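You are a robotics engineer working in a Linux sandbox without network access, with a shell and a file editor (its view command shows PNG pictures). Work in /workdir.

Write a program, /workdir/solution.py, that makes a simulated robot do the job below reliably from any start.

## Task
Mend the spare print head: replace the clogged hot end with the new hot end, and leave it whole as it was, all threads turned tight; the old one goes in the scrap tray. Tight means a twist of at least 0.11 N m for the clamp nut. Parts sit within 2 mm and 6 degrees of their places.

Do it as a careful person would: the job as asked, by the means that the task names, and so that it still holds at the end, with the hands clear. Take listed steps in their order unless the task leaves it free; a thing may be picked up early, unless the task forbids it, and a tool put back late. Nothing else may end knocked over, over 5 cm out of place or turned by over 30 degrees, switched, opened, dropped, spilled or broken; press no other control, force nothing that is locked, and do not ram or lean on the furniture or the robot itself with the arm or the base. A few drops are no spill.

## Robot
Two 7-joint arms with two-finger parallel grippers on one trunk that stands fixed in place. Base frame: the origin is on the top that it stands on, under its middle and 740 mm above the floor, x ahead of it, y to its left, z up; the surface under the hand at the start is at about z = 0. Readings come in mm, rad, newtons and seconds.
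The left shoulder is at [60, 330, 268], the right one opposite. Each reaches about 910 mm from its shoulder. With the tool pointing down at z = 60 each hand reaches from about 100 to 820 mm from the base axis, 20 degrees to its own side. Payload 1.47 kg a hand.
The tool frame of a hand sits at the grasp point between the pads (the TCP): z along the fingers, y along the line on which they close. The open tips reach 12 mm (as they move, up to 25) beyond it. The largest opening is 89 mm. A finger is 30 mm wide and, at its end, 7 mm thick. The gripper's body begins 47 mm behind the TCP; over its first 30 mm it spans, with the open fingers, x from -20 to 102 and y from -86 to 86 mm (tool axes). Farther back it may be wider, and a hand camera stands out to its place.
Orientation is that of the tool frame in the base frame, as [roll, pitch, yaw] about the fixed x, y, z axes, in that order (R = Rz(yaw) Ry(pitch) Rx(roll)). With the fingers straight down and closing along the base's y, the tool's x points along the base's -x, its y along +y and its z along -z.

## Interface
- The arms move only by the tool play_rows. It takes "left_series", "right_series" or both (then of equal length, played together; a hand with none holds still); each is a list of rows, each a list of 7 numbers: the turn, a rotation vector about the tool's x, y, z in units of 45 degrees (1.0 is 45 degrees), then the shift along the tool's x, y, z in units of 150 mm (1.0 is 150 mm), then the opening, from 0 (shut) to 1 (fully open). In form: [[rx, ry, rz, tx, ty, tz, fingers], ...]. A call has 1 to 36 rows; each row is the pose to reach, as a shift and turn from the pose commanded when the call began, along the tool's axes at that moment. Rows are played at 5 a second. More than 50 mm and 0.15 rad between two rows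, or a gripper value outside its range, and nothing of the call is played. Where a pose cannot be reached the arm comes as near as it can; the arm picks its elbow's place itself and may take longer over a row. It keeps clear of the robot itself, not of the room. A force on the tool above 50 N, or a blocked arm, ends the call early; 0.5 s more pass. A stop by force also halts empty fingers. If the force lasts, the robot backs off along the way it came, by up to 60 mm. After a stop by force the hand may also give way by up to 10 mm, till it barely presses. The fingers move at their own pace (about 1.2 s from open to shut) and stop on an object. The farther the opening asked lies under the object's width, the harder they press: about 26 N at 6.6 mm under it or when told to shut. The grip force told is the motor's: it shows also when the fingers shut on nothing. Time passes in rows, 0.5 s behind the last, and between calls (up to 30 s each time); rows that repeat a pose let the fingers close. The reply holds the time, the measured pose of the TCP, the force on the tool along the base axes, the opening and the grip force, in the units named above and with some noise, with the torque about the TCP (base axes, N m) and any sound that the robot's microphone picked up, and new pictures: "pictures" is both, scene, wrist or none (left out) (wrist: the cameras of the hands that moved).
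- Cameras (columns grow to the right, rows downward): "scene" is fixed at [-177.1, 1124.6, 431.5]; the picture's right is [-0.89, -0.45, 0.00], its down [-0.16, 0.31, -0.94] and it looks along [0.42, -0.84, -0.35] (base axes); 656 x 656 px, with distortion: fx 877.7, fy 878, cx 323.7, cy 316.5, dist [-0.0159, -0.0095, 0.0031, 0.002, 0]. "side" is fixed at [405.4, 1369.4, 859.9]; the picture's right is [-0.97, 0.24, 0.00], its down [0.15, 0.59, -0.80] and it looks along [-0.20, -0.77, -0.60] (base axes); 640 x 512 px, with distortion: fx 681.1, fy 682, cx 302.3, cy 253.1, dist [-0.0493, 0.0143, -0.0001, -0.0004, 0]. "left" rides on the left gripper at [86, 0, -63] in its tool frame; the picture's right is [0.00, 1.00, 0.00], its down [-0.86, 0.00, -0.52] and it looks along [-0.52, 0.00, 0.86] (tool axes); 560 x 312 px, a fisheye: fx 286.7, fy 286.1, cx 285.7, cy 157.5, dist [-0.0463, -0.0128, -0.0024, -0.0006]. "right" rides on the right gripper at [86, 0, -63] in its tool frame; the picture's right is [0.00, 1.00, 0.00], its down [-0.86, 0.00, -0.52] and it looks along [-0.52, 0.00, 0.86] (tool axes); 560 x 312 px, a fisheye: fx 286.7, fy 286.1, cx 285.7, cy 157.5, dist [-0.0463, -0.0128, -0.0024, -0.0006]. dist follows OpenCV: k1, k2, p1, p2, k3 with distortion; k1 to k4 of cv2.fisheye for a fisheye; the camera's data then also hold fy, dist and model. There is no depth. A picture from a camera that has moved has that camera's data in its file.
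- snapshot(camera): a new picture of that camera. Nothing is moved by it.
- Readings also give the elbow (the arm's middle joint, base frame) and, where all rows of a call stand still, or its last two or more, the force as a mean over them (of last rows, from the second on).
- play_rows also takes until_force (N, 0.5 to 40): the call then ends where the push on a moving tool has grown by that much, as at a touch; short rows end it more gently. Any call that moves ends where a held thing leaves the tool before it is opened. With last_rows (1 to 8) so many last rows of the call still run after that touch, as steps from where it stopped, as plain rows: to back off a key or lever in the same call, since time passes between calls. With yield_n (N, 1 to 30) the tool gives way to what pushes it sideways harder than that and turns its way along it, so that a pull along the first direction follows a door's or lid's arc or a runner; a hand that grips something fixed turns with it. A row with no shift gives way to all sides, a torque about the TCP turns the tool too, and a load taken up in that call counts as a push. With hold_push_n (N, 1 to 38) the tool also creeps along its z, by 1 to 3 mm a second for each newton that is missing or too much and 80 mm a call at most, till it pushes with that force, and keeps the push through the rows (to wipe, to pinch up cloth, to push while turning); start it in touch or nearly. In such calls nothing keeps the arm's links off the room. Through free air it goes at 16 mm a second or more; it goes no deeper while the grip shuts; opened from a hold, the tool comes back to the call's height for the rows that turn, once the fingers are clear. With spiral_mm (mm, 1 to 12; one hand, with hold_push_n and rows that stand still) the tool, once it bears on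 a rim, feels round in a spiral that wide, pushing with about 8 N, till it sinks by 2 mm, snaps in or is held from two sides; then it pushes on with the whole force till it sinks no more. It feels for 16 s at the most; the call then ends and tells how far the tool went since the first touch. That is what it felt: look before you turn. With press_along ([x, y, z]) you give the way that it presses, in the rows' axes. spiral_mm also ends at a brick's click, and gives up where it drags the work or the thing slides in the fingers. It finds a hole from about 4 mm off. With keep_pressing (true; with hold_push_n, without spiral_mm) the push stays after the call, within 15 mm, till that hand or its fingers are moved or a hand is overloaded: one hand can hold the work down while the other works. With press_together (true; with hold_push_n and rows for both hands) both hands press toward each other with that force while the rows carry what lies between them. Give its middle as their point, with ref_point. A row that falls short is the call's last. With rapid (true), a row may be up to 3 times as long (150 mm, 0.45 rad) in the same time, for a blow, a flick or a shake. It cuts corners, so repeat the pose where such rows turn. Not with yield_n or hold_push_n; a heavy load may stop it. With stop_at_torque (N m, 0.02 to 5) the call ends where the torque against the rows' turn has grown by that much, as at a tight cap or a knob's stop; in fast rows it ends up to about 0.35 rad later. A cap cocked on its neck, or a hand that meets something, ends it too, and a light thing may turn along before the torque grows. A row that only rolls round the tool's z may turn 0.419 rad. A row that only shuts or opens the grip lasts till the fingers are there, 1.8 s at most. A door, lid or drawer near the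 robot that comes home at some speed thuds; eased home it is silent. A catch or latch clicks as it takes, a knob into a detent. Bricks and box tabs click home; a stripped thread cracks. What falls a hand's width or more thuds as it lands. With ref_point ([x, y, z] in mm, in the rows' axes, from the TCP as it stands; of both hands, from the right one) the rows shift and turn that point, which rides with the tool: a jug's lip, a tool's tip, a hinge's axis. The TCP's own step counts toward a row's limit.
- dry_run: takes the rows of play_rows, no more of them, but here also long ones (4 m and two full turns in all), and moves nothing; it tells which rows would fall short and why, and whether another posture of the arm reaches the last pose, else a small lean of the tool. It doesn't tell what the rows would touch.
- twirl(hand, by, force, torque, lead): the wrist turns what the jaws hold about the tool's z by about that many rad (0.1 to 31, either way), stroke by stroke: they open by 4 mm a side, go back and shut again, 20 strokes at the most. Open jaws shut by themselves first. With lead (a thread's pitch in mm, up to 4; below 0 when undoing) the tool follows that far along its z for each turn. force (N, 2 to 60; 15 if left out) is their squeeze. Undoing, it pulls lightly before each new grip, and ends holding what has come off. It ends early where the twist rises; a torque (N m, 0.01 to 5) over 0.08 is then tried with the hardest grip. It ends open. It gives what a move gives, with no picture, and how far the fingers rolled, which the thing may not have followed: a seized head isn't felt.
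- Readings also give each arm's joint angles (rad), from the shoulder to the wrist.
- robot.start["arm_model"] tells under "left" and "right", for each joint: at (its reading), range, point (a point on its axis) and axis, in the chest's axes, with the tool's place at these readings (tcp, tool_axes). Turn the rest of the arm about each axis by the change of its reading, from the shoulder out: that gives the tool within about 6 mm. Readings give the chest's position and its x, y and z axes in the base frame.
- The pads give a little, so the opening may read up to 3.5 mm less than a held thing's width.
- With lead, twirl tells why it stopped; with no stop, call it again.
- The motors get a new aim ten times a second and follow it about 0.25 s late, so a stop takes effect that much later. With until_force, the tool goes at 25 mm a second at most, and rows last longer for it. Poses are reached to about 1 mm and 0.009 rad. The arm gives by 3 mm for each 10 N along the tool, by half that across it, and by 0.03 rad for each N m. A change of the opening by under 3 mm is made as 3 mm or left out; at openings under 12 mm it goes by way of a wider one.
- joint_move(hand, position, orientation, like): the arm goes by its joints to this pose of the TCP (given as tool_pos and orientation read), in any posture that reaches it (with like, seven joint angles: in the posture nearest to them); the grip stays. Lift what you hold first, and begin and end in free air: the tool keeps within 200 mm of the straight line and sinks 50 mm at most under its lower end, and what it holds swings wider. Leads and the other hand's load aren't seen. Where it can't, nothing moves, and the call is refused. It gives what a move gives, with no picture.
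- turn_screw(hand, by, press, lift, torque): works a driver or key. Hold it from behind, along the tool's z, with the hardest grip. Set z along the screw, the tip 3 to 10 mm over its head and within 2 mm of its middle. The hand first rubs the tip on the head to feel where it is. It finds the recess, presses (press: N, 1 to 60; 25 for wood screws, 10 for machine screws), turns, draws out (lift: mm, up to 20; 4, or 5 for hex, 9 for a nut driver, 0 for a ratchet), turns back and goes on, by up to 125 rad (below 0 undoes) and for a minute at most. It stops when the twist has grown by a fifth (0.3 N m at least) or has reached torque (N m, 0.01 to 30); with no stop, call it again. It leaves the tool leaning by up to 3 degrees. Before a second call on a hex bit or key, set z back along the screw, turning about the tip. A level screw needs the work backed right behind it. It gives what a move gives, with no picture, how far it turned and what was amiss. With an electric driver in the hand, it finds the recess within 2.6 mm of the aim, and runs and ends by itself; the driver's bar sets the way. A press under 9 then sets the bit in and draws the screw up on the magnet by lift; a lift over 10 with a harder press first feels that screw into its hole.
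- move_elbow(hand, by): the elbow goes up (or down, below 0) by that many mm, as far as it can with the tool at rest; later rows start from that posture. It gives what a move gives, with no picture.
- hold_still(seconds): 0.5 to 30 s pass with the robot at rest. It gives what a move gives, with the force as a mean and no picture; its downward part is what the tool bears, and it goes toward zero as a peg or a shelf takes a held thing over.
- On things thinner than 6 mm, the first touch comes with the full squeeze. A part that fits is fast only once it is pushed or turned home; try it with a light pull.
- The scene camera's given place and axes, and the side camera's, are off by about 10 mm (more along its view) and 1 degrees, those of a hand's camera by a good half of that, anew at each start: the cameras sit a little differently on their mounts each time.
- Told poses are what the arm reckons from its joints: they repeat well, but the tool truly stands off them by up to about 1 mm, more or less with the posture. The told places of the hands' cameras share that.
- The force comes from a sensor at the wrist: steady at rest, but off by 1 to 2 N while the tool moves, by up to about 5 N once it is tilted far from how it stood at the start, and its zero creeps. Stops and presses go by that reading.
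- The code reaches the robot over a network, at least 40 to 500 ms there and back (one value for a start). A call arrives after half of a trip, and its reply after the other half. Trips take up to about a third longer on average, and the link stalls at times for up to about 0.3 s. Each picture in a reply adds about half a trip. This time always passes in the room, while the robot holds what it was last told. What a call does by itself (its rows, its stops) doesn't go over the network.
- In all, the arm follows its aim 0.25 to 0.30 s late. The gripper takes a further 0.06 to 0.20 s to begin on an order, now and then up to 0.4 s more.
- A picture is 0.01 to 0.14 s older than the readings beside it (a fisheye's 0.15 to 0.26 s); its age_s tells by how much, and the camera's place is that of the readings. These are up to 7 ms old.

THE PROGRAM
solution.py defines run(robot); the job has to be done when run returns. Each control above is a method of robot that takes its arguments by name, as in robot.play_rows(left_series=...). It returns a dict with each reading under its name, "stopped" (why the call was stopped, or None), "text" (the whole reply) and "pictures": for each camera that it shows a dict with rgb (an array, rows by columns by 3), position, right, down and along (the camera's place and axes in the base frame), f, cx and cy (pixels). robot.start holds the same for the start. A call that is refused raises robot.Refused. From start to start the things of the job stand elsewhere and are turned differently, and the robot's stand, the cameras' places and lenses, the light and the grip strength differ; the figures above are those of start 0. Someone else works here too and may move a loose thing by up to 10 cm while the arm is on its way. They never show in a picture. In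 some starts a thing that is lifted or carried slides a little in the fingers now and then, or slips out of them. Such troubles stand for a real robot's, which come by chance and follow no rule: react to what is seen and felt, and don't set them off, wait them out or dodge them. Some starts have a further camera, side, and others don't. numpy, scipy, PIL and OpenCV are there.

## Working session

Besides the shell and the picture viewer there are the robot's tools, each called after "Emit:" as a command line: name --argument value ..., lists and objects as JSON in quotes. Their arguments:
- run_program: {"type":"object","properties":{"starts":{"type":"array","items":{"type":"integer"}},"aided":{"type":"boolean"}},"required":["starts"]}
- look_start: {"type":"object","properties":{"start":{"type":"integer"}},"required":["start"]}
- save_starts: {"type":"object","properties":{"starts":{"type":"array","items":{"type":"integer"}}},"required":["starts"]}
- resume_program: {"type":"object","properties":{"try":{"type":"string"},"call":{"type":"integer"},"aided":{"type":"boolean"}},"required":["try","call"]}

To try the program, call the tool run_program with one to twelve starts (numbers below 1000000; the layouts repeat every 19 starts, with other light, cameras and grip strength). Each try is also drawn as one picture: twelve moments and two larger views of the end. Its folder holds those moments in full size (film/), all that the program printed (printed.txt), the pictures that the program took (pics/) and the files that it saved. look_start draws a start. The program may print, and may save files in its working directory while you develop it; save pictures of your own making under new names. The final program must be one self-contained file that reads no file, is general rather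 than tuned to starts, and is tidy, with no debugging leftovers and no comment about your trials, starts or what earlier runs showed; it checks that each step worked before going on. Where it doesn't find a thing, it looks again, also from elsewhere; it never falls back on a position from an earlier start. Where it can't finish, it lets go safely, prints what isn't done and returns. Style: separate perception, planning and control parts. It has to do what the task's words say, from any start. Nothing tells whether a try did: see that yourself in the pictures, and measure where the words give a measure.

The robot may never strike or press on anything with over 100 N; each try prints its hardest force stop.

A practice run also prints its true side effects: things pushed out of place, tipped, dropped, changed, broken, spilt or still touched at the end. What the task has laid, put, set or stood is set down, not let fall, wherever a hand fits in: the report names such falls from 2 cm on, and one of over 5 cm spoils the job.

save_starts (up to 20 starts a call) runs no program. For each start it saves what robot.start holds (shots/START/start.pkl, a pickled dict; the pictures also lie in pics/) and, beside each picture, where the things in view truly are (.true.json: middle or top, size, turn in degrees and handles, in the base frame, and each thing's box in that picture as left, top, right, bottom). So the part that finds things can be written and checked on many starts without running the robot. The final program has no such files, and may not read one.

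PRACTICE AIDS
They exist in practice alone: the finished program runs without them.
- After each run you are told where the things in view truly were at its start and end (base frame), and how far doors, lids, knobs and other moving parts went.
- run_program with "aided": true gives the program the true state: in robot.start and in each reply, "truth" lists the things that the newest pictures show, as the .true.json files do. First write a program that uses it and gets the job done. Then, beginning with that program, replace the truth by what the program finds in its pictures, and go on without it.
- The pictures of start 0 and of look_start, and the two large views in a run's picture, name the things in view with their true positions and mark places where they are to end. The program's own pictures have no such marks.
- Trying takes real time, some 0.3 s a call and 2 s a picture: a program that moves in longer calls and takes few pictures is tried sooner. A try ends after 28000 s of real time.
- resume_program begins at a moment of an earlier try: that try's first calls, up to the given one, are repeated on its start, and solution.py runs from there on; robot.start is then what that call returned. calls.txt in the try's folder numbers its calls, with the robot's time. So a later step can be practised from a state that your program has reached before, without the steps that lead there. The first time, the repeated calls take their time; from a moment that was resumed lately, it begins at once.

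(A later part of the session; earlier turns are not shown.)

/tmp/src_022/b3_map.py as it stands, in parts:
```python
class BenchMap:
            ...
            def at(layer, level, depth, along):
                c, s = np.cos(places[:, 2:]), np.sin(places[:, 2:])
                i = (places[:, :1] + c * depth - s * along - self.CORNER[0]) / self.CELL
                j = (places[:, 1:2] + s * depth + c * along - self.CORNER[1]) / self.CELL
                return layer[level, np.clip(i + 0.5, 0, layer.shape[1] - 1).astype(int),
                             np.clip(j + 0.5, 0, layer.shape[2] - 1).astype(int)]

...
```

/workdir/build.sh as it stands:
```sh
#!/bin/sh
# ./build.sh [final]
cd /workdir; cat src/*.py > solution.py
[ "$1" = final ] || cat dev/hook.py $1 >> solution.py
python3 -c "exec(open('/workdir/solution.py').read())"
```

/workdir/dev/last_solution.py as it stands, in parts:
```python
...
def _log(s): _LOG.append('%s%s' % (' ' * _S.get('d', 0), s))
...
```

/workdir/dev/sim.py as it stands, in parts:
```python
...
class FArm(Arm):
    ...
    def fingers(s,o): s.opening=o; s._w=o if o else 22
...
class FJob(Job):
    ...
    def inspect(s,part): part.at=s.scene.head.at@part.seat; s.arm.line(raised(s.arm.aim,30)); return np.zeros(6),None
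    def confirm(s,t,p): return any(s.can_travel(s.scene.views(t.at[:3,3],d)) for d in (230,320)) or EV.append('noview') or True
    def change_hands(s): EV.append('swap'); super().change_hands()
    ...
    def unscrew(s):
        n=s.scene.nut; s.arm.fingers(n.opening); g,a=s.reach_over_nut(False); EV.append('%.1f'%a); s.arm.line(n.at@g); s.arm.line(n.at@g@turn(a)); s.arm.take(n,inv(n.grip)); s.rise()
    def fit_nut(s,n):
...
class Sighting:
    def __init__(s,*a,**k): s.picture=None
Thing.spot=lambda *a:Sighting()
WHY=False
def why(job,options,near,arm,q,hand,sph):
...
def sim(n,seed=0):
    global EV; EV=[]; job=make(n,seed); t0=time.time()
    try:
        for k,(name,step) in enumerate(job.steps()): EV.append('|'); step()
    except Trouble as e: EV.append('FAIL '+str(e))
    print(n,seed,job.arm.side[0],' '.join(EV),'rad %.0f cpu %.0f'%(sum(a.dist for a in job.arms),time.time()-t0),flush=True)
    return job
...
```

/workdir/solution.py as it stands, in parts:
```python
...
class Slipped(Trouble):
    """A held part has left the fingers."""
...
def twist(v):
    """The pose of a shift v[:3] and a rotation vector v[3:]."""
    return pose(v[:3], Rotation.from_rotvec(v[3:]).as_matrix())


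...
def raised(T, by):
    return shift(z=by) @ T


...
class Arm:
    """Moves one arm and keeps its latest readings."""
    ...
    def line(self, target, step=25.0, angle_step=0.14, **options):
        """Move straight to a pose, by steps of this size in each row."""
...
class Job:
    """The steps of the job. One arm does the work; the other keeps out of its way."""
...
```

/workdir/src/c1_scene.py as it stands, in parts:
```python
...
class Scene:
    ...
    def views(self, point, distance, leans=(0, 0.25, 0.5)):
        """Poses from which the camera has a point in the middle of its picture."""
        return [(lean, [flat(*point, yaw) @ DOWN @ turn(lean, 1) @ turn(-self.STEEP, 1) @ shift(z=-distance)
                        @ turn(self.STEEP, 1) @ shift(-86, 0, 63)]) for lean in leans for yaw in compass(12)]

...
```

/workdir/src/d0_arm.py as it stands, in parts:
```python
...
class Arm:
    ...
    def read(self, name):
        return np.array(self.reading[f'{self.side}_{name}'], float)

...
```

```bash
cd /workdir && cat src/c0_plan.py src/b3_map.py; cat dev/lib.py dev/hot.py dev/show.py
```

```text
# =============================================================================
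# PLANNING
# =============================================================================

class Kinematics:
    """One arm: spherical shoulder, elbow, offset wrist."""
    UPPER = np.array([52.5, 0, 293])
    FORE = np.array([-77.5, 0, 342.5])
    WRIST = np.array([-76.0, 0, 247])

    def __init__(self, start, side):
        model = start['arm_model'][side]
        self.shoulder = np.add(start['chest position'], model['point'][0])
        self.mirror = np.sign(model['axis'][0][2])
        self.sign = np.array([self.mirror, 1] * 3 + [self.mirror])
        self.low, self.high = np.array(model['range']).T

    def frames(self, q):
        """The frames of the base, the six links and the tool: (..., 8, 4, 4)."""
        q = np.asarray(q) * self.sign
        R = [np.broadcast_to(np.eye(3), q.shape[:-1] + (3, 3))]
        for i in range(7):
            R.append(R[-1] @ rot(1 if i % 2 else 2, q[..., i]))
        R[7] = R[7] @ rot(2, np.pi)
        shoulder = np.broadcast_to(self.shoulder, q.shape[:-1] + (3,))
        elbow = shoulder + R[3] @ self.UPPER
        wrist = elbow + R[4] @ self.FORE
        origins = [shoulder] * 4 + [elbow, wrist, wrist, wrist + R[6] @ self.WRIST]
        return pose(np.stack(origins, -2), np.stack(R, -3))

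    def tool(self, q):
        return self.frames(q)[..., 7, :, :]

    def solve(self, T, roll):
        """The four postures (..., 4, 7) that reach T with a wrist roll; nan where none does."""
        q7 = np.asarray(roll) * self.mirror
        R6 = T[..., :3, :3] @ rot(2, -np.pi - q7)
        reach = T[..., :3, 3] - R6 @ self.WRIST - self.shoulder
        q7 = np.broadcast_to(q7, reach.shape[:-1])
        a, b = norm(self.UPPER), norm(self.FORE)
        bend = np.arctan2(self.UPPER[0], self.UPPER[2]) - np.arctan2(self.FORE[0], self.FORE[2])
        postures = []
        with np.errstate(invalid='ignore', divide='ignore'):
            q4 = np.arccos(((reach ** 2).sum(-1) - a * a - b * b) / (2 * a * b)) + bend
            reach4 = rotate(rot(1, -q4), self.UPPER) + self.FORE
            reach6 = rotate(transposed(R6), reach)
            swing = np.arcsin(-reach6[..., 1] / reach4[..., 0])
            for q5 in (swing, np.pi - swing):
                reach5 = rotate(rot(2, -q5), reach4)
                q6 = np.arctan2(reach5[..., 0], reach5[..., 2]) - np.arctan2(reach6[..., 0], reach6[..., 2])
                R3 = R6 @ rot(1, -q6) @ rot(2, -q5) @ rot(1, -q4)
                for s in (1, -1):
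                    q1 = np.arctan2(s * R3[..., 1, 2], s * R3[..., 0, 2])
                    q2 = s * np.arccos(np.clip(R3[..., 2, 2], -1, 1))
                    q3 = np.arctan2(s * R3[..., 2, 1], -s * R3[..., 2, 0])
                    postures.append(np.stack([q1, q2, q3, q4, wrap(q5), wrap(q6), q7], -1))
        return np.stack(postures, -2) * self.sign

    def room(self, q):
        """How far postures are from the nearest joint limit."""
        return np.nan_to_num(np.minimum(q - self.low, self.high - q).min(-1), nan=-1.0)

    def postures(self, T):
        q = self.solve(T, np.linspace(-2.9, 2.9, 97)).reshape(-1, 7)
        return q[self.room(q) > 0.06]

    def follow(self, q, T):
        """For each posture the nearest one that reaches T; nan where there is none near."""
        rolls = q[:, 6:] + np.linspace(-0.3, 0.3, 13)
        found = self.solve(T, rolls).reshape(len(q), -1, 7)
        gap = np.where(self.room(found) > 0.04, norm(found - q[:, None], axis=-1), np.inf)
        best = found[np.arange(len(q)), gap.argmin(1)]
        best[gap.min(1) > 0.9] = np.nan
        return best


def beads(*knots):
    """Spheres (x, y, z, r) strung along a line of knots."""
    knots = np.array(knots, float)
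    parts = [knots[:1]]
    for a, b in zip(knots, knots[1:]):
        count = int(np.ceil(norm((b - a)[:3]) / (0.9 * min(a[3], b[3]))))
        parts.append(np.linspace(a, b, count + 1)[1:])
    return np.vstack(parts)


# The right arm's base and links as spheres in their frames; the left arm is its mirror image.
LINKS = (
    np.vstack([beads((0, 0, -250, 50), (0, 0, -110, 48), (0, 0, -30, 52)), [(0, 0, -290, 68), (-75, 0, -228, 30)]]),
    beads((0, -5, 0, 52), (0, 70, 0, 52)),
    beads((0, 70, 45, 52), (0, 70, 95, 52), (0, 0, 95, 48), (0, 0, 215, 43)),
    beads((-0, 0, 240, 42), (20, 22, 275, 42), (52.5, 22, 293, 42), (52.5, -55, 293, 42)),
    beads((0, -58, 0, 42), (-77, -65, 85, 42), (-77, 0, 85, 42), (-77, 0, 175, 42)),
    beads((0, -10, -150, 34), (0, -50, -110, 30), (0, -65, -60, 30), (0, -60, 0, 32)),
    np.vstack([beads((0, 0, 0, 42), (0, -35, 0, 42)), beads((-38, 0, 0, 41), (-76, 0, 0, 40), (-76, 0, 40, 40))]),
)
MAST = np.vstack([beads((0, 0, 15, 55), (0, 0, 55, 40)), beads((0, 0, 100, 24), (-160, 0, 700, 24)), [(-130, 0, 820, 90)]])
BRACKET = (shift(-26, 0, 86), np.array([98, 32, 12]))
OPEN = 88.7


def tip_reach(opening):
    """How far the finger tips reach beyond the TCP."""
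    return np.interp(opening, (0, 20, 30, 44, 60, 75, OPEN), (24.3, 25.3, 24.9, 23.7, 21.3, 17.6, 12.4))


def hand_spheres(opening):
    """The gripper and its camera as spheres in the tool frame."""
    tip, half = tip_reach(opening), opening / 2
    knuckle = np.interp(opening, (0, 20, 44, OPEN), (54, 62, 72, 86)), np.interp(opening, (20, 44, OPEN), (-45, -52, -72))
    side = [(x, half + 3.5, tip - 4.5, 4.5) for x in (-11, 0, 11)]
    side += [(x, half + 2, tip - 1.5, 1.5) for x in (-14, 14)]
    side += [(x, half + 7.5, tip - z, 9) for x in (-7, 7) for z in (20, 35)]
    side += [(0, half + 15, tip - 56, 17), (0, knuckle[0] - 15, knuckle[1], 18), (0, 28, -72, 26), (0, 20, -112, 35)]
    middle = [(0, 0, -70, 25), (0, 0, -145, 44), (0, 0, -175, 50), (-38, 0, -103, 26),
              (93, 0, -83, 22), (72, 0, -100, 14), (52, 0, -114, 14)]
    return np.vstack([side, np.multiply(side, (1, -1, 1, 1)), middle])


class Obstacles:
    """What an arm has to stay clear of: a floor level, the walls, boxes (pose, half sizes) and spheres."""
    OVERHANG = 45       # how far the arms may go beyond the outline of the bench

    def __init__(self, floor, outline, boxes, spheres):
        self.floor, self.outline, self.boxes = floor, outline, [BRACKET, *boxes]
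        self.spheres = np.vstack([MAST, spheres])

    def distance(self, points):
        beyond = (points[..., :2] @ self.outline[:, :2].T + self.outline[:, 2]).max(-1)
        gap = np.minimum(points[..., 2] - self.floor, self.OVERHANG - beyond)
        for frame, half in self.boxes:
            outside = abs(apply(inv(frame), points)) - half
            np.minimum(gap, norm(np.maximum(outside, 0), axis=-1) + np.minimum(outside.max(-1), 0), out=gap)
        squares = (points ** 2).sum(-1)[..., None] - 2 * points @ self.spheres[:, :3].T + (self.spheres[:, :3] ** 2).sum(-1)
        return np.minimum(gap, (np.sqrt(abs(squares)) - self.spheres[:, 3]).min(-1))

    def clearance(self, tools, hand):
        """The least gap of a hand's spheres at each of these tool poses."""
        centres = hand[:, :3] @ transposed(tools[..., :3, :3]) + tools[..., None, :3, 3]
        return (self.distance(centres) - hand[:, 3]).min(-1)


def tilt_of(tools):
    """How far tools lean from pointing straight down."""
    return np.arccos(np.clip(-tools[..., 2, 2], -1, 1))


def waypoints(poses):
    """These poses, with more put between them until the steps are short."""
    dense = [poses[0]]
    for a, b in zip(poses, poses[1:]):
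        way = untwist(inv(a) @ b)
        count = int(max(norm(way[:3]) / 55, norm(way[3:]) / 0.27)) + 1
        dense += [a @ twist(way * k / count) for k in range(1, count + 1)]
    return np.array(dense)


class Planner:
    """Clear postures of one arm, and routes between them."""
    MARGIN = 16.0
    SELF_MARGIN = 12.0          # on top of that, since the robot refuses to come close to itself
    EFFORT = np.array([1, 1, 0.7, 1, 0.7, 0.7, 0.4])

    def __init__(self, kinematics):
        self.kin = kinematics
        self.links = [spheres * (1, kinematics.mirror, 1, 1) for spheres in LINKS]
        self.random = np.random.default_rng(0)
        self.shunned = []       # postures that the robot would not take

    def body(self, q, hand):
        """The spheres of each of the eight bodies in the base frame."""
        frames = self.kin.frames(q)
        bodies = []
        for i, spheres in enumerate(self.links + [hand]):
            centres = spheres[:, :3] @ transposed(frames[..., i, :3, :3]) + frames[..., i, None, :3, 3]
            radii = np.broadcast_to(spheres[:, 3:], centres.shape[:-1] + (1,))
            bodies.append(np.concatenate([centres, radii], -1))
        return bodies

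    def self_clearance(self, bodies):
        gap = np.inf
        for near, far in (((0, 1, 2), (5, 6, 7)), ((0, 1), (4,)), ((3, 4), (7,))):
            a = np.concatenate([bodies[i] for i in near], -2)[..., None, :]
            b = np.concatenate([bodies[i] for i in far], -2)[..., None, :, :]
            gap = np.minimum(gap, (norm(a[..., :3] - b[..., :3], axis=-1) - a[..., 3] - b[..., 3]).min((-1, -2)))
        return gap

    def arm_clearance(self, q, hand, obstacles):
        """The least gap of the links to the obstacles, and of the arm and hand to themselves."""
        bodies = self.body(q, hand)
        links = np.concatenate(bodies[3:7], -2)
        gap = np.minimum((obstacles.distance(links[..., :3]) - links[..., 3]).min(-1),
                         self.self_clearance(bodies) - self.SELF_MARGIN)
        for posture in self.shunned:
            gap = np.minimum(gap, 50 * norm((q - posture) * self.EFFORT, axis=-1))
        return gap

    def clearance(self, q, hand, obstacles):
        return np.minimum(self.arm_clearance(q, hand, obstacles), obstacles.clearance(self.kin.tool(q), hand))

    def rate(self, q, poses, hand, obstacles):
        """The cost of working through these tool poses from each posture; inf where it can't be done."""
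        cost = np.zeros(len(q))
        for T in poses:
            live = np.isfinite(cost)
            if not live.any():
                break
            after = self.kin.follow(q[live], T)
            gap = np.nan_to_num(self.arm_clearance(after, hand, obstacles), nan=-1.0)
            strain = np.maximum(0, 35 - gap) / 8 + 15 * np.maximum(0, 0.3 - self.kin.room(after))
            cost[live] = np.maximum(cost[live], np.where(gap > 10, strain, np.inf))
            q = q.copy()
            q[live] = after
        return cost

    def entries(self, poses, hand, obstacles):
        """The postures at the first pose from which all the poses can be worked through, with their costs."""
        q = self.kin.postures(poses[0])
        cost = self.rate(q, poses, hand, obstacles)
        return q[np.isfinite(cost)], cost[np.isfinite(cost)]

    def route(self, start, goals, costs, hand, obstacles):
        """Waypoints from start to the cheapest goal in reach, and its index. The tool leans no more than it has to."""
        own = float(self.clearance(start, hand, obstacles))
        costs = costs + np.where(self.clearance(goals, hand, obstacles) > min(own, 4), 0, np.inf)
        distances = norm((goals - start) * self.EFFORT, axis=1)

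        def passable(a, b):
            q = np.linspace(a, b, int(abs(b - a).max() / 0.035) + 2)
            tools = self.kin.tool(q)
            if tilt_of(tools).max() > max(tilt, tilt_of(tools[[0, -1]]).max() + 0.1):
                return False
            # Close to either end the route may be as tight as that end is.
            way = np.r_[0, np.cumsum(norm(np.diff(tools[:, :3, 3], axis=0), axis=1))]
            gap = self.clearance(q, hand, obstacles)
            need = np.minimum(np.minimum(gap[0] + way / 10, gap[-1] + (way[-1] - way) / 10) - 1.5, self.MARGIN)
            return (gap >= need).all()

        tilt, direct = 0.6, costs + distances
        for i in np.argsort(direct)[:12]:
            if direct[i] < direct.min() + 1 and passable(start, goals[i]):
                return [goals[i]], i
        chosen = np.union1d(np.argsort(costs + 0.15 * distances)[:150], np.argsort(direct)[:50])
        chosen = chosen[np.isfinite(costs[chosen])]
        for count, tilt in ((4000, 0.6), (8000, 1.35), (20000, 1.5)) if len(chosen) else ():
            anchors = self.kin.tool(np.vstack([start, goals[chosen]]))[:, :3, 3]
            nodes = np.vstack([start, goals[chosen], self.roadmap(anchors, count, tilt, hand, obstacles)])
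            path = self.search(nodes, costs[chosen], passable)
            if path:
                return self.shorten(nodes[path], passable)[1:], chosen[path[-1] - 1]
        raise OutOfReach('no clear way for the arm')

    def roadmap(self, anchors, count, tilt, hand, obstacles):
        """Clear postures with the tool pointing down or leaning by up to tilt, over the anchors and all round."""
        uniform = self.random.uniform
        places = uniform((-150, -450, 130), (550, 450, 600), (count, 3)) + self.kin.shoulder * (0, 1, 0)
        near = count // 4
        places[:near] = anchors[0] + uniform((-60, -60, 0), (60, 60, 220), (near, 3))
        places[near:2 * near] = self.random.choice(anchors[1:], near) + uniform((-60, -60, 0), (60, 60, 220), (near, 3))
        lean = rot(1, np.maximum(0, uniform(-0.5, tilt - 0.1, count)))
        tools = pose(places, rot(2, uniform(-np.pi, np.pi, count)) @ lean @ rot(2, uniform(-np.pi, np.pi, count))) @ DOWN
        q = self.kin.solve(tools, uniform(-2.9, 2.9, count)).reshape(-1, 7)
        q = self.random.permutation(q[self.kin.room(q) > 0.08])[:count // 2]
        gaps = [self.clearance(part, hand, obstacles) for part in np.array_split(q, len(q) // 200 + 1)]
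        return q[np.concatenate(gaps) > self.MARGIN]

    def search(self, nodes, goal_costs, passable):
        """The cheapest way from node 0 to one of the next nodes, checking only the edges that it takes."""
        count = len(nodes)
        lengths, neighbours = cKDTree(nodes * self.EFFORT).query(nodes * self.EFFORT, min(count, 40))
        graph = csr_matrix((lengths.ravel() ** 1.2 + 0.01, neighbours.ravel(), np.arange(count + 1) * lengths.shape[1]))
        graph = graph.maximum(graph.T).tocsr()
        checked = set()
        for _ in range(400):
            distance, before = csgraph.dijkstra(graph, indices=0, return_predecessors=True)
            total = distance[1:len(goal_costs) + 1] + goal_costs
            if not np.isfinite(total.min()):
                break
            path = [1 + total.argmin()]
            while path[0]:
                path.insert(0, before[path[0]])
            edges = set(zip(path, path[1:]))
            if edges <= checked:
                return path
            for a, b in edges - checked:
                if passable(nodes[a], nodes[b]):
                    checked.add((a, b))
                else:
                    graph[a, b] = graph[b, a] = np.inf
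        return None

    @staticmethod
    def shorten(path, passable):
        kept, i = [path[0]], 0
        while i < len(path) - 1:
            i = next(j for j in range(len(path) - 1, i, -1) if j == i + 1 or passable(path[i], path[j]))
            kept.append(path[i])
        return kept

class BenchMap:
    """What a set of pictures shows of the bench top, on a grid."""
    CELL = 4.0
    CORNER = np.array([-500.0, -950.0])

    def __init__(self, robot_spheres):
        rows, columns = np.indices((350, 475))
        self.cells = np.dstack([self.CORNER[0] + self.CELL * rows, self.CORNER[1] + self.CELL * columns, 0 * rows])
        self.bare = np.zeros(rows.shape, bool)
        self.pictures = []
        compass = np.array([(np.cos(a), np.sin(a)) for a in np.arange(8) * np.pi / 4])
        self.robot = (robot_spheres[:, None, :2] + robot_spheres[:, None, 3:] * compass).reshape(-1, 2)

    def add(self, picture):
        self.pictures.append(picture)
        near = norm(self.cells[..., :2] - picture.eye[:2, 3], axis=-1) < 1.5 * picture.eye[2, 3]
        self.bare |= near & (picture.sample(picture.bench, self.cells) > 0.9)

    def top(self):
        """Points of the bench top, without stray patches."""
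        labels, _ = ndimage.label(ndimage.binary_opening(self.bare, iterations=3))
        area = np.bincount(labels.ravel())
        area[0] = 0
        return self.cells[area[labels] * self.CELL ** 2 > 12000][:, :2]

    def outline(self):
        """Half planes (nx, ny, offset) round the bench and the robot as it stood: a room has no wall in there."""
        return ConvexHull(np.vstack([self.robot, self.top()])).equations

    def leaflets(self):
        """The poses of the standing leaflets: paper inside their foot and sides, and the bench seen past them."""
        heights = np.arange(0, 211, 30)
        clear, paper = np.zeros((2, len(heights)) + self.bare.shape, np.float32)
        for picture, (k, height) in itertools.product(self.pictures, enumerate(heights)):
            bench, metal = np.moveaxis(picture.sample(np.dstack([picture.bench, picture.paints['metal']]),
                                                      self.cells + (0, 0, height)), -1, 0)
            clear[k], paper[k] = np.maximum(clear[k], bench), paper[k] + metal
        clear, solid = (ndimage.gaussian_filter(layer, (0, 1, 1)) for layer in (clear, (1 - clear) * (paper > 0)))
        depths, levels = heights * np.tan(np.radians(30)), np.arange(len(heights))
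        foot = np.linspace(-195, 195, 14)

        def score(places):
            def at(layer, level, depth, along):
                c, s = np.cos(places[:, 2:]), np.sin(places[:, 2:])
                i = (places[:, :1] + c * depth - s * along - self.CORNER[0]) / self.CELL
                j = (places[:, 1:2] + s * depth + c * along - self.CORNER[1]) / self.CELL
                return layer[level, np.clip(i + 0.5, 0, layer.shape[1] - 1).astype(int),
                             np.clip(j + 0.5, 0, layer.shape[2] - 1).astype(int)]

            front = (at(clear, 0, -11, foot) * at(solid, 0, 7, foot)).mean(1)
            sides = [(at(clear, levels, depths + 4, 222 * s) * at(solid, levels, depths + 4, 202 * s)).mean(1) for s in (1, -1)]
            gaps = sum(at(clear, k, depth, foot).mean(1) for k, depth in ((0, 20), (0, 90), (0, 170), (3, 60), (6, 112)))
            return np.sqrt(front * (sides[0] + sides[1])) - 0.6 * gaps

        starts = self.cells[(solid[0] > 0.1) & (ndimage.maximum_filter(clear[0], 25) > 0.5)][::3, :2]
        places = np.vstack([np.c_[starts, np.full(len(starts), yaw)] for yaw in np.arange(120) * np.pi / 60])
        scores, found = np.concatenate([score(part) for part in np.array_split(places, 60)]), []
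        steps = np.array(list(itertools.product(np.arange(-10, 11, 2), np.arange(-10, 11, 2), np.arange(-4, 5) * 0.008)))
        for _ in range(25):
            if not len(places) or scores.max() < 0.2:
                break
            best = places[scores.argmax()]
            weights = np.exp(40 * score(best + steps))
            x, y, yaw = best + weights @ steps / weights.sum()
            leaflet = self.traced(flat(x, y, 0, yaw), max(0.6, 1.12 - scores.max()))
            if leaflet is None:
                others = (norm(places[:, :2] - best[:2], axis=1) > 35) | (abs(wrap(places[:, 2] - best[2])) > 0.2)
            else:
                found.append(leaflet)
                middles = places[:, :2] + 95 * np.c_[np.cos(places[:, 2]), np.sin(places[:, 2])]
                others = (abs(apply(inv(leaflet), np.c_[middles, 0 * scores])[:, :2] - (95, 0)) > (190, 330)).any(1)
            places, scores = places[others], scores[others]
        return found

    def traced(self, guess, support):
        """A leaflet's pose from the outline of its face, if two pictures give it this much support."""
        sightings = [Sighting(LEAFLET_FACE, picture, guess, (8, 8, 8, 0.02, 0.02, 0.02), (10, 8, 6, 4, 3, 2))
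                     for picture in self.pictures]
        sightings = sorted((s for s in sightings if s.count > 40), key=lambda s: -s.support)
        if sum(s.support for s in sightings[:2]) < 2 * support:
            return None
        return fuse([s for s in sightings if s.support > 0.6], guess, (8, 8, 1e-3, 1e-5, 1e-5, 0.03))


import sys, pickle, time, glob, json, os
_src='/workdir/src/'
for _f in sorted(glob.glob(_src+'[a-e]*.py')): exec(compile(open(_f).read(),_f,'exec'))
np.set_printoptions(precision=2,suppress=True,linewidth=200)
def tool_of(r,s): return pose(r[s+'_tool_pos'],Rotation.from_euler('xyz',r[s+'_orientation']).as_matrix())
def start_pics(st):
    out=[]
    for s in ('left','right'):
        T=tool_of(st,s); out.append(Picture(Camera(st['pictures'][s],T),st['pictures'][s]['rgb'],T,88.7))
    return out
def sheet(ims,n,name='a'):
    ims=list(ims)
    while len(ims)%n: ims.append(ims[0]*0)
    cv2.imwrite(f'/workdir/v/{name}.png',np.vstack([np.hstack(ims[k:k+n]) for k in range(0,len(ims),n)]))
def bgr(p,g=0.8): return (255*(np.clip(p.rgb if hasattr(p,'rgb') else p,0,255)[:,:,::-1]/255.)**g).astype(np.uint8)
def load_survey(f):
    D=pickle.load(open(f,'rb')); st=D['start']
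    class Rb: start=st
    arms={s:Arm(Rb,s) for s in ('left','right')}
    b=BenchMap(np.vstack([MAST]+[a.spheres() for a in arms.values()]))
    truth={}
    for l in D['log']:
        b.add(Picture(arms[l['side']].camera,l['rgb'],l['tool'],l['width']))
        for t in l['truth'] or []: truth[(t['name'],tuple(t.get('centre',t.get('top'))))]=t
    return b,arms,list(truth.values()),D
def mapim(b):
    eq=b.outline(); ins=(b.cells[...,:2]@eq[:,:2].T+eq[:,2]).max(-1)<0
    im=np.zeros(b.bare.shape+(3,),np.uint8); im[ins]=70; im[b.bare]=(0,130,0); return im
def mappx(b,p): return (int((p[1]-b.CORNER[1])/b.CELL),int((p[0]-b.CORNER[0])/b.CELL))
def overlay(model,p,T,im,f,off,col=(0,255,0)):
    C=inv(p.eye)@T; sh=model.visible_edges(inv(C)[:3,3])
    sh=sh[~fingers(round(p.opening),0).hides(p.camera.mount[:3,3],apply(inv(p.tool)@T,model.edges[sh,0]))]
    for u in p.pixels(apply(T,model.edges[sh,0])):
        x,y=((u-off+.5)*f-.5).round().astype(int)
        if 0<=x<im.shape[1]-1 and 0<=y<im.shape[0]-1: im[y:y+2,x:x+2]=col
def crop(p,P,size=160,f=3):
    u=p.pixels(np.array(P,float)); off=np.clip((u-size/2).round().astype(int),0,np.array([560,312])-size)
    return cv2.resize(bgr(p,.7)[off[1]:off[1]+size,off[0]:off[0]+size],None,fx=f,fy=f,interpolation=cv2.INTER_CUBIC),off
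def old_logs():
    st=pickle.load(open('/workdir/shots/9/start.pkl','rb')); cam=Camera(st['pictures']['right'],tool_of(st,'right'))
    return cam,{k:[Picture(cam,l['pic']['rgb'],l['T'],l['width']) for l in pickle.load(open(f'/workdir/runs/00{k}_start9/log_right.pkl','rb'))] for k in (2,5,6,7,8)}
exec(open('/workdir/dev/show.py').read().split("if __name__")[0])
def hot_pics(runs):
    out=[]
    for r in runs:
        P,D=load_run(r)
        for k,p in enumerate(P):
            tr={t['name']:t for t in p.l['truth'] or []}
            at=p.l['at']
            for n in ('new hot end','clogged hot end'):
                if n in tr and p.camera.calibrated:
                    d=norm(np.array(tr[n]['centre'])-p.eye[:3,3])
                    u=p.pixels(np.array(tr[n]['centre'],float))
                    if d<200 and 60<u[0]<500 and 40<u[1]<290: out.append((r,k,p,n,tr[n],d))
    return out
def unwrap(p,T,r,xs,angs):
    X,A=np.meshgrid(xs,angs); pts=apply(T,np.dstack([X,r*np.sin(A),r*np.cos(A)]))
    return cv2.remap(p.rgb,p.pixels(pts).astype(np.float32),None,cv2.INTER_CUBIC)
def load_hot(f='hot'):
    out=[]
    for r,k,q,n,t,d in pickle.load(open(f'/workdir/dev/{f}.pkl','rb')):
        c=Camera.__new__(Camera); c.__dict__=q['cam']; p=Picture(c,q['rgb'],q['tool'],q['opening']); p.l=q['l']; out.append((r,k,p,n,t,d))
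    return out
exec(open('/workdir/dev/lib.py').read())
def load_run(d):
    D=pickle.load(open(f'/workdir/runs/{d}/pics.pkl' if '_' in d else glob.glob(f'/workdir/runs/{d}*/pics.pkl')[0],'rb')); st=D['start']; P=[]
    for l in D['pics']:
        cam=Camera(st['pictures'][l['side']],tool_of(st,l['side'])) if not P or P[-1].l['side']!=l['side'] else __import__('copy').copy(P[-1].camera)
        cam.calibrated=not np.allclose(l['mount'],Camera(st['pictures'][l['side']],tool_of(st,l['side'])).mount) if not P or P[-1].l['side']!=l['side'] or not np.allclose(l['mount'],cam.mount) else cam.calibrated
        cam.mount=l['mount']; p=Picture(cam,cv2.imdecode(l['jpg'],1),l['tool'],l['width']); p.l=l; P.append(p)
    return P,D
if __name__=='__main__' and sys.argv[0].endswith('show.py'):
    P,D=load_run(sys.argv[1]); ims=[]
    for k in sys.argv[2:]:
        im=bgr(P[int(k)]).copy(); cv2.putText(im,k,(5,20),0,.6,(0,255,255),2); ims.append(im)
    sheet(ims,min(3,len(ims)))
```

```bash
cd /workdir && python3 - <<'E'
s=open('dev/sim.py').read()
s=s.replace("s.arm.fingers(n.opening)","s.arm.fingers(n.hold.opening)")
s=s.replace("Thing.spot=lambda *a:Sighting()","Thing.spot=lambda *a:Sighting()\nPart.measure_held=lambda *a:True")
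s=s.replace("s.scene.views(t.at[:3,3],d)","s.scene.views(t.middle,d)")
open('dev/sim.py','w').write(s)
E
time OMP_NUM_THREADS=1 python3 dev/sim.py [0] 2>&1 | tail -30
```

```text
0 0 l | 8.2 inf swap | -2.6 | | | | | 2.6 rad 38 cpu 35
1 0 l | 2.3 inf swap | -2.6 | | | | | 2.6 rad 31 cpu 37
3 0 l | 2.2 inf swap | -2.6 | | | | | 2.6 rad 28 cpu 36
2 0 r | inf 3.6 swap | -2.6 | | tilt | | | 2.6 rad 41 cpu 54
4 0 l | 6.7 inf swap | -2.6 | | | | | 2.6 rad 37 cpu 36
5 0 l | 6.1 inf swap | -2.6 | | | | | 2.6 rad 26 cpu 40
6 0 r | 24.3 12.9 swap | -2.6 | | | | | 2.6 rad 50 cpu 33
7 0 l | 8.5 10.0 swap | -2.6 | | | | | 2.0 rad 26 cpu 40
8 0 l | 1.3 inf swap | -2.6 | | | | | 2.6 rad 36 cpu 43
9 0 l | 3.6 21.6 swap | -2.6 | | tilt | | | 2.6 rad 29 cpu 52
10 0 l | 3.3 inf swap | -2.6 | | | | | 2.6 rad 29 cpu 50
11 0 l | 5.7 inf swap | -2.6 | | | | | 2.6 rad 33 cpu 45
12 0 l | 3.4 inf swap | -2.6 | | | | | 2.6 rad 37 cpu 52
13 0 l | 7.3 inf swap | -2.6 | | | | | 2.6 rad 37 cpu 36
14 0 l | 1.3 inf swap | -2.6 | | | | | 2.6 rad 38 cpu 45
15 0 l | 4.5 5.9 swap | -2.6 | | | | | 2.0 rad 30 cpu 42
16 0 l | 4.1 inf swap | -2.6 | | | | | 2.6 rad 36 cpu 35
17 0 l | 1.5 inf swap | -2.6 | | | | | 2.6 rad 33 cpu 37
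18 0 l | 2.5 4.0 swap | -2.6 | | | | | 2.6 rad 27 cpu 42
real	6m51.000s
user	11m16.015s
sys	1m13.528s
```

```bash
cd /workdir && cat dev/sum.py dev/tr.py; grep -n "Slipped" runs/02[0-2]*/log.txt | grep -v shift_part | cut -c1-170 | head -40
```

```text
import sys,glob,re
for d in sorted(glob.glob(f'/workdir/runs/{sys.argv[1]}_start*'),key=lambda s:int(s.split('start')[1])):
    L=open(d+'/log.txt').read().split('\n'); ev=[]
    for i,l in enumerate(L):
        s=l.strip(); w=s.split(' ')
        if s.startswith('unfitness'): ev.append('u'+s.split('->')[1].strip())
        elif s.startswith(('search','change_hands')): ev.append(f'{i+1}:'+' '.join(w[:2]).replace(' ->',''))
        elif s.startswith('slide_in'): ev.append(f'{i+1}:slide')
        elif s.startswith(('fit_','home_in','shut_on','set_down')) and '-> False' in s: ev.append(f'{i+1}:{w[0]}({w[1]})F')
        elif s.startswith('inspect'): ev.append('i'+s.split('->')[-1].strip().replace(' ',''))
        if '!!' in s and not (i+1<len(L) and any('!!' in x and len(x)-len(x.lstrip())>len(l)-len(l.lstrip()) for x in L[i+1:i+1+next((k for k,x in enumerate(L[i+1:]) if len(x)-len(x.lstrip())<=len(l)-len(l.lstrip())),0)])):
            if not s.startswith('travel') or 'OutOfReach' not in s or '[' in s.split(']',1)[1][:4]: ev.append(f'{i+1}:{w[0]}!{s.split("!!")[1].strip()[:44]}')
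    n=sum(l.strip().startswith('lower') for l in L)
    print(d.split('start')[1],f'low{n}',' '.join(ev))
import sys,pickle
def tr(r,name):
    D=pickle.load(open(f'/workdir/runs/{r}/pics.pkl','rb')); last=None; out=[]
    for k,l in enumerate(D['pics']):
        for t in l['truth'] or []:
            if t['name']==name:
                s='%s y%d t%d'%(','.join('%d'%v for v in t['centre']),t['yaw'],t['tilt'])
                if s!=last: out.append(f'{k}:{s}')
                last=s
    print(r,name,' | '.join(out))
for r in sys.argv[2:]: tr(r,{'n':'new hot end','o':'clogged hot end','s':'fan shroud','u':'clamp nut'}[sys.argv[1]])
runs/021_start13/log.txt:291: park clogged_end !! Slipped('the clogged hot end slipped out of the fingers')
runs/021_start13/log.txt:304:  set_down clogged_end (300.00 30.00 10.76 | 0.0 0.0 0.0) !! Slipped('the clogged hot end slipped out of the fingers')
runs/021_start13/log.txt:305:   lower (299.96 30.06 33.48 | -180.0 -0.1 -0.3) 5 2 !! Slipped('the clogged hot end slipped out of the fingers')
runs/022_start42/log.txt:175: pick clogged_end !! Slipped('the clogged hot end slipped out of the fingers')
runs/022_start42/log.txt:223: pick new_end !! Slipped('the new hot end slipped out of the fingers')
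runs/022_start42/log.txt:286: pick fan_shroud !! Slipped('the fan shroud slipped out of the fingers')
```

```bash
cd /workdir && sed -n '186,196p;232,240p;296,304p' runs/022_start42/log.txt | cut -c1-230; for k in o n s u; do python3 dev/tr.py $k 022_start42; done; grep -c "measure_held" runs/022*/log.txt | tr '\n' ' '; grep -h "measure_held" runs/022*/log.txt | awk '{print $2,$5,$6,$7,$8,$9,$10,$12}' | awk '{z=$4+0; if (z>4||z<-4) print}' | head -30
```

```text
   #209 t494 p2 [209.0, 370.1, 63.3] yaw -0 w 21.8 F [-0.2, 0.1, -0.6] Mz 0.01 q [0.9, -0.4, -0.9, 2.9, 2.6, -0.6, -2.6]  err [-0.4, 0.1, -0.1]
  #210 t497 p8 {'until': 15}[209.5, 369.8, 83.5] yaw -0 w 21.8 F [-0.3, 0.0, -1.4] Mz 0.01 q [0.9, -0.5, -0.8, 2.9, 2.6, -0.7, -2.6]  err [0.1, -0.2, 0.1]
  #211 t499 p4 [209.4, 370.4, 140.4] yaw -0 w 0.0 F [0.0, 0.2, -0.9] Mz 0.00 q [0.8, -0.7, -0.7, 2.8, 2.6, -1.0, -2.6] stopped in row 4 (left hand): the held thing left the tool err [0.0, 0.4, 0.4]
 #212 t501 p2 [209.3, 370.4, 140.2] yaw -0 w 33.9 F [-0.2, 0.2, -0.9] Mz -0.01 q [0.8, -0.7, -0.7, 2.8, 2.6, -1.0, -2.6]  err [-0.1, 0.0, -0.2]
 search clogged_end -> None 
  travel [24] -> 0 q [0.99, -1.02, -0.5, 2.64, 2.54, -1.29, -2.35]
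  confirm clogged_end [pic26] -> True 
   travel [36] -> 0 q [1.0, -0.96, -1.08, 2.66, 2.27, -1.24, -2.6]
   spot pic27  -> S (183.50 455.19 10.76 | 0.0 0.0 9.0) sup 0.47
 pick clogged_end -> None 
  travel [5] [clogged_end] -> 4 q [0.18, -0.4, -1.01, 2.57, 2.95, -0.93, 2.66]
  shut_on new_end -> True 
   #266 t604 p2 [235.2, 263.5, 30.8] yaw 138 w 21.8 F [0.0, 0.3, -0.1] Mz 0.00 q [2.0, -0.2, -1.5, 2.8, 2.6, -0.5, 0.3]  err [0.1, -0.3, 0.5]
  #267 t606 p8 {'until': 15}[235.3, 264.1, 48.4] yaw 138 w 0.0 F [0.2, 0.6, -0.6] Mz 0.02 q [1.8, -0.3, -1.2, 2.8, 2.6, -0.5, 0.3] stopped in row 7 (left hand): the held thing left the tool err [0.2, 0.3, -1.9]
 #268 t608 p2 [235.1, 264.2, 48.3] yaw 138 w 33.9 F [0.1, 0.3, -0.8] Mz 0.01 q [1.8, -0.3, -1.2, 2.8, 2.6, -0.5, 0.3]  err [-0.2, 0.1, -0.1]
 search new_end -> None 
  travel [24] -> 3 q [1.32, -0.51, -0.55, 2.47, 2.71, -1.34, -0.57]
   #269 t610 p5 [235.6, 264.6, 140.1] yaw 138 w 33.9 F [-0.4, 0.2, -0.8] Mz -0.01 q [1.5, -0.6, -0.8, 2.7, 2.6, -0.9, 0.4]  err [0.3, 0.5, 0.1]
  confirm new_end [pic35] -> True 
   travel [36] -> 3 q [1.23, -0.66, -0.72, 2.75, 2.64, -0.99, -0.65]
  shut_on fan_shroud -> True 
   #334 t729 p2 [99.9, 549.3, 37.4] yaw 90 w 44.1 F [-0.2, 0.0, -0.5] Mz 0.01 q [0.5, -0.3, -1.7, 2.6, 2.5, -0.5, -2.2]  err [-0.2, -0.1, 0.4]
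  #335 t732 p8 {'until': 15}[100.0, 549.4, 57.3] yaw 90 w 44.1 F [-0.1, 0.8, -1.1] Mz 0.02 q [0.3, -0.3, -1.5, 2.6, 2.6, -0.6, -2.4]  err [-0.1, 0.0, 0.3]
  #336 t734 p5 [100.2, 549.7, 141.0] yaw 90 w 26.5 F [-0.2, 0.5, -1.0] Mz 0.00 q [-0.1, -0.5, -1.0, 2.6, 2.6, -0.9, -2.3] stopped in row 5 (left hand): the held thing left the tool err [0.1, 0.3, 1.0]
 #337 t736 p2 [100.2, 549.8, 140.8] yaw 90 w 57.7 F [-0.1, 0.5, -1.1] Mz 0.01 q [-0.1, -0.5, -1.0, 2.6, 2.6, -0.9, -2.3]  err [0.0, 0.1, -0.2]
 search fan_shroud !! Trouble('the fan shroud is not to be found')
  travel [24] -> 4 q [-0.28, -0.55, -0.67, 2.4, 2.52, -1.16, -1.69]
  confirm fan_shroud [pic47] -> False 
   travel [36] -> 16 q [-0.4, -0.53, -0.71, 2.62, 2.44, -0.93, -1.68]
022_start42 clogged hot end 0:209,370,44 y-90 t0 | 26:184,455,11 y-80 t81 | 30:231,569,118 y-177 t69 | 31:232,585,119 y179 t69 | 32:234,584,15 y179 t82
022_start42 new hot end 0:235,264,11 y48 t0 | 35:235,264,11 y48 t11 | 39:210,370,121 y-90 t11 | 40:210,370,72 y-90 t12 | 41:209,370,44 y-90 t12 | 44:209,370,44 y-90 t1
022_start42 fan shroud 0:228,370,50 y-90 t0 | 22:100,561,118 y0 t2 | 23:100,562,19 y0 t0 | 47:35,545,19 y147 t180
022_start42 clamp nut 0:253,356,70 y-90 t0 | 18:140,470,117 y13 t0 | 19:140,470,11 y13 t0 | 29:57,455,9 y20 t69
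runs/022_start39/log.txt:5 runs/022_start41/log.txt:9 runs/022_start42/log.txt:6 runs/022_start44/log.txt:9 runs/022_start48/log.txt:9 runs/022_start49/log.txt:9 runs/022_start50/log.txt:3 runs/022_start51/log.txt:9 runs/022_start52/log.txt:9 runs/022_start54/log.txt:10 runs/022_start55/log.txt:9 runs/022_start56/log.txt:9 pic18 [-0.1, 0.13, 4.61, -0.02, -0.25, -0.0] 0.12
pic18 [-0.08, -0.03, 4.66, 0.0, -0.7, 0.01] 0.18
pic18 [-0.09, 0.14, 5.29, -0.04, -0.34, 0.0] 0.09
pic17 [-0.07, 0.02, 5.38, -0.0, 0.52, -0.02] 0.12
pic18 [-0.08, 0.1, 4.61, -0.01, 0.16, -0.0] 0.17
pic18 [0.0, -0.09, 4.94, 0.07, -0.69, 0.0] 0.08
pic18 [-0.0, 0.19, 5.19, -0.05, 0.62, 0.01] 0.21
pic18 [0.01, 0.42, 4.93, -0.1, -0.06, 0.01] 0.06
pic18 [-0.04, -0.16, 4.87, 0.02, -0.24, 0.01] 0.26
pic23 [-4.64, -0.52, -12.31, -0.17, 9.41, -0.15] 0.18
pic18 [-0.1, -0.03, 6.24, 0.02, 0.04, 0.0] 0.19
pic38 [-4.39, -0.07, -14.92, 0.01, 10.54, 0.19] 0.24
pic39 [-5.45, -0.07, -16.34, -0.05, 12.95, 0.13] 0.27
```

```bash
cd /workdir && cat > dev/p2.py <<'E'

# ---------------- practice: let held parts fall, to exercise the recovery ----------------
_take, _rise = Arm.take, Job.rise
def _take2(self, part, held, makeshift=False):
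    _take(self, part, held, makeshift)
    if 'rng' not in _S: _S['rng'] = np.random.default_rng(int(np.asarray(self.robot.start['pictures']['left']['rgb']).sum())); _S['drops'] = 0
    _S['drop'] = not makeshift and _S['drops'] < 5 and _S['rng'].random() < 0.55
def _rise2(self):
    arm = self.arm
    if arm.load and _S.get('drop'):
        _S['drop'] = False; _S['drops'] += 1; rng = _S['rng']
        h = rng.uniform(0, max(1, 140 - arm.aim[2, 3]))
        arm.line(raised(arm.aim, h))
        if h > 30: arm.line(arm.aim @ twist(np.r_[0, 0, 0, rng.uniform(-.1, .1), rng.uniform(-.25, .25), 0]))
        _log('DROP %s from %.0f' % (arm.load.name, arm.aim[2, 3]))
        arm.fingers(arm.width + 4)
        raise Slipped('practice')
    return _rise(self)
Arm.take, Job.rise = _take2, _rise2
E
./build.sh dev/p2.py && tail -3 solution.py
```

```text
        raise Slipped('practice')
    return _rise(self)
Arm.take, Job.rise = _take2, _rise2
```

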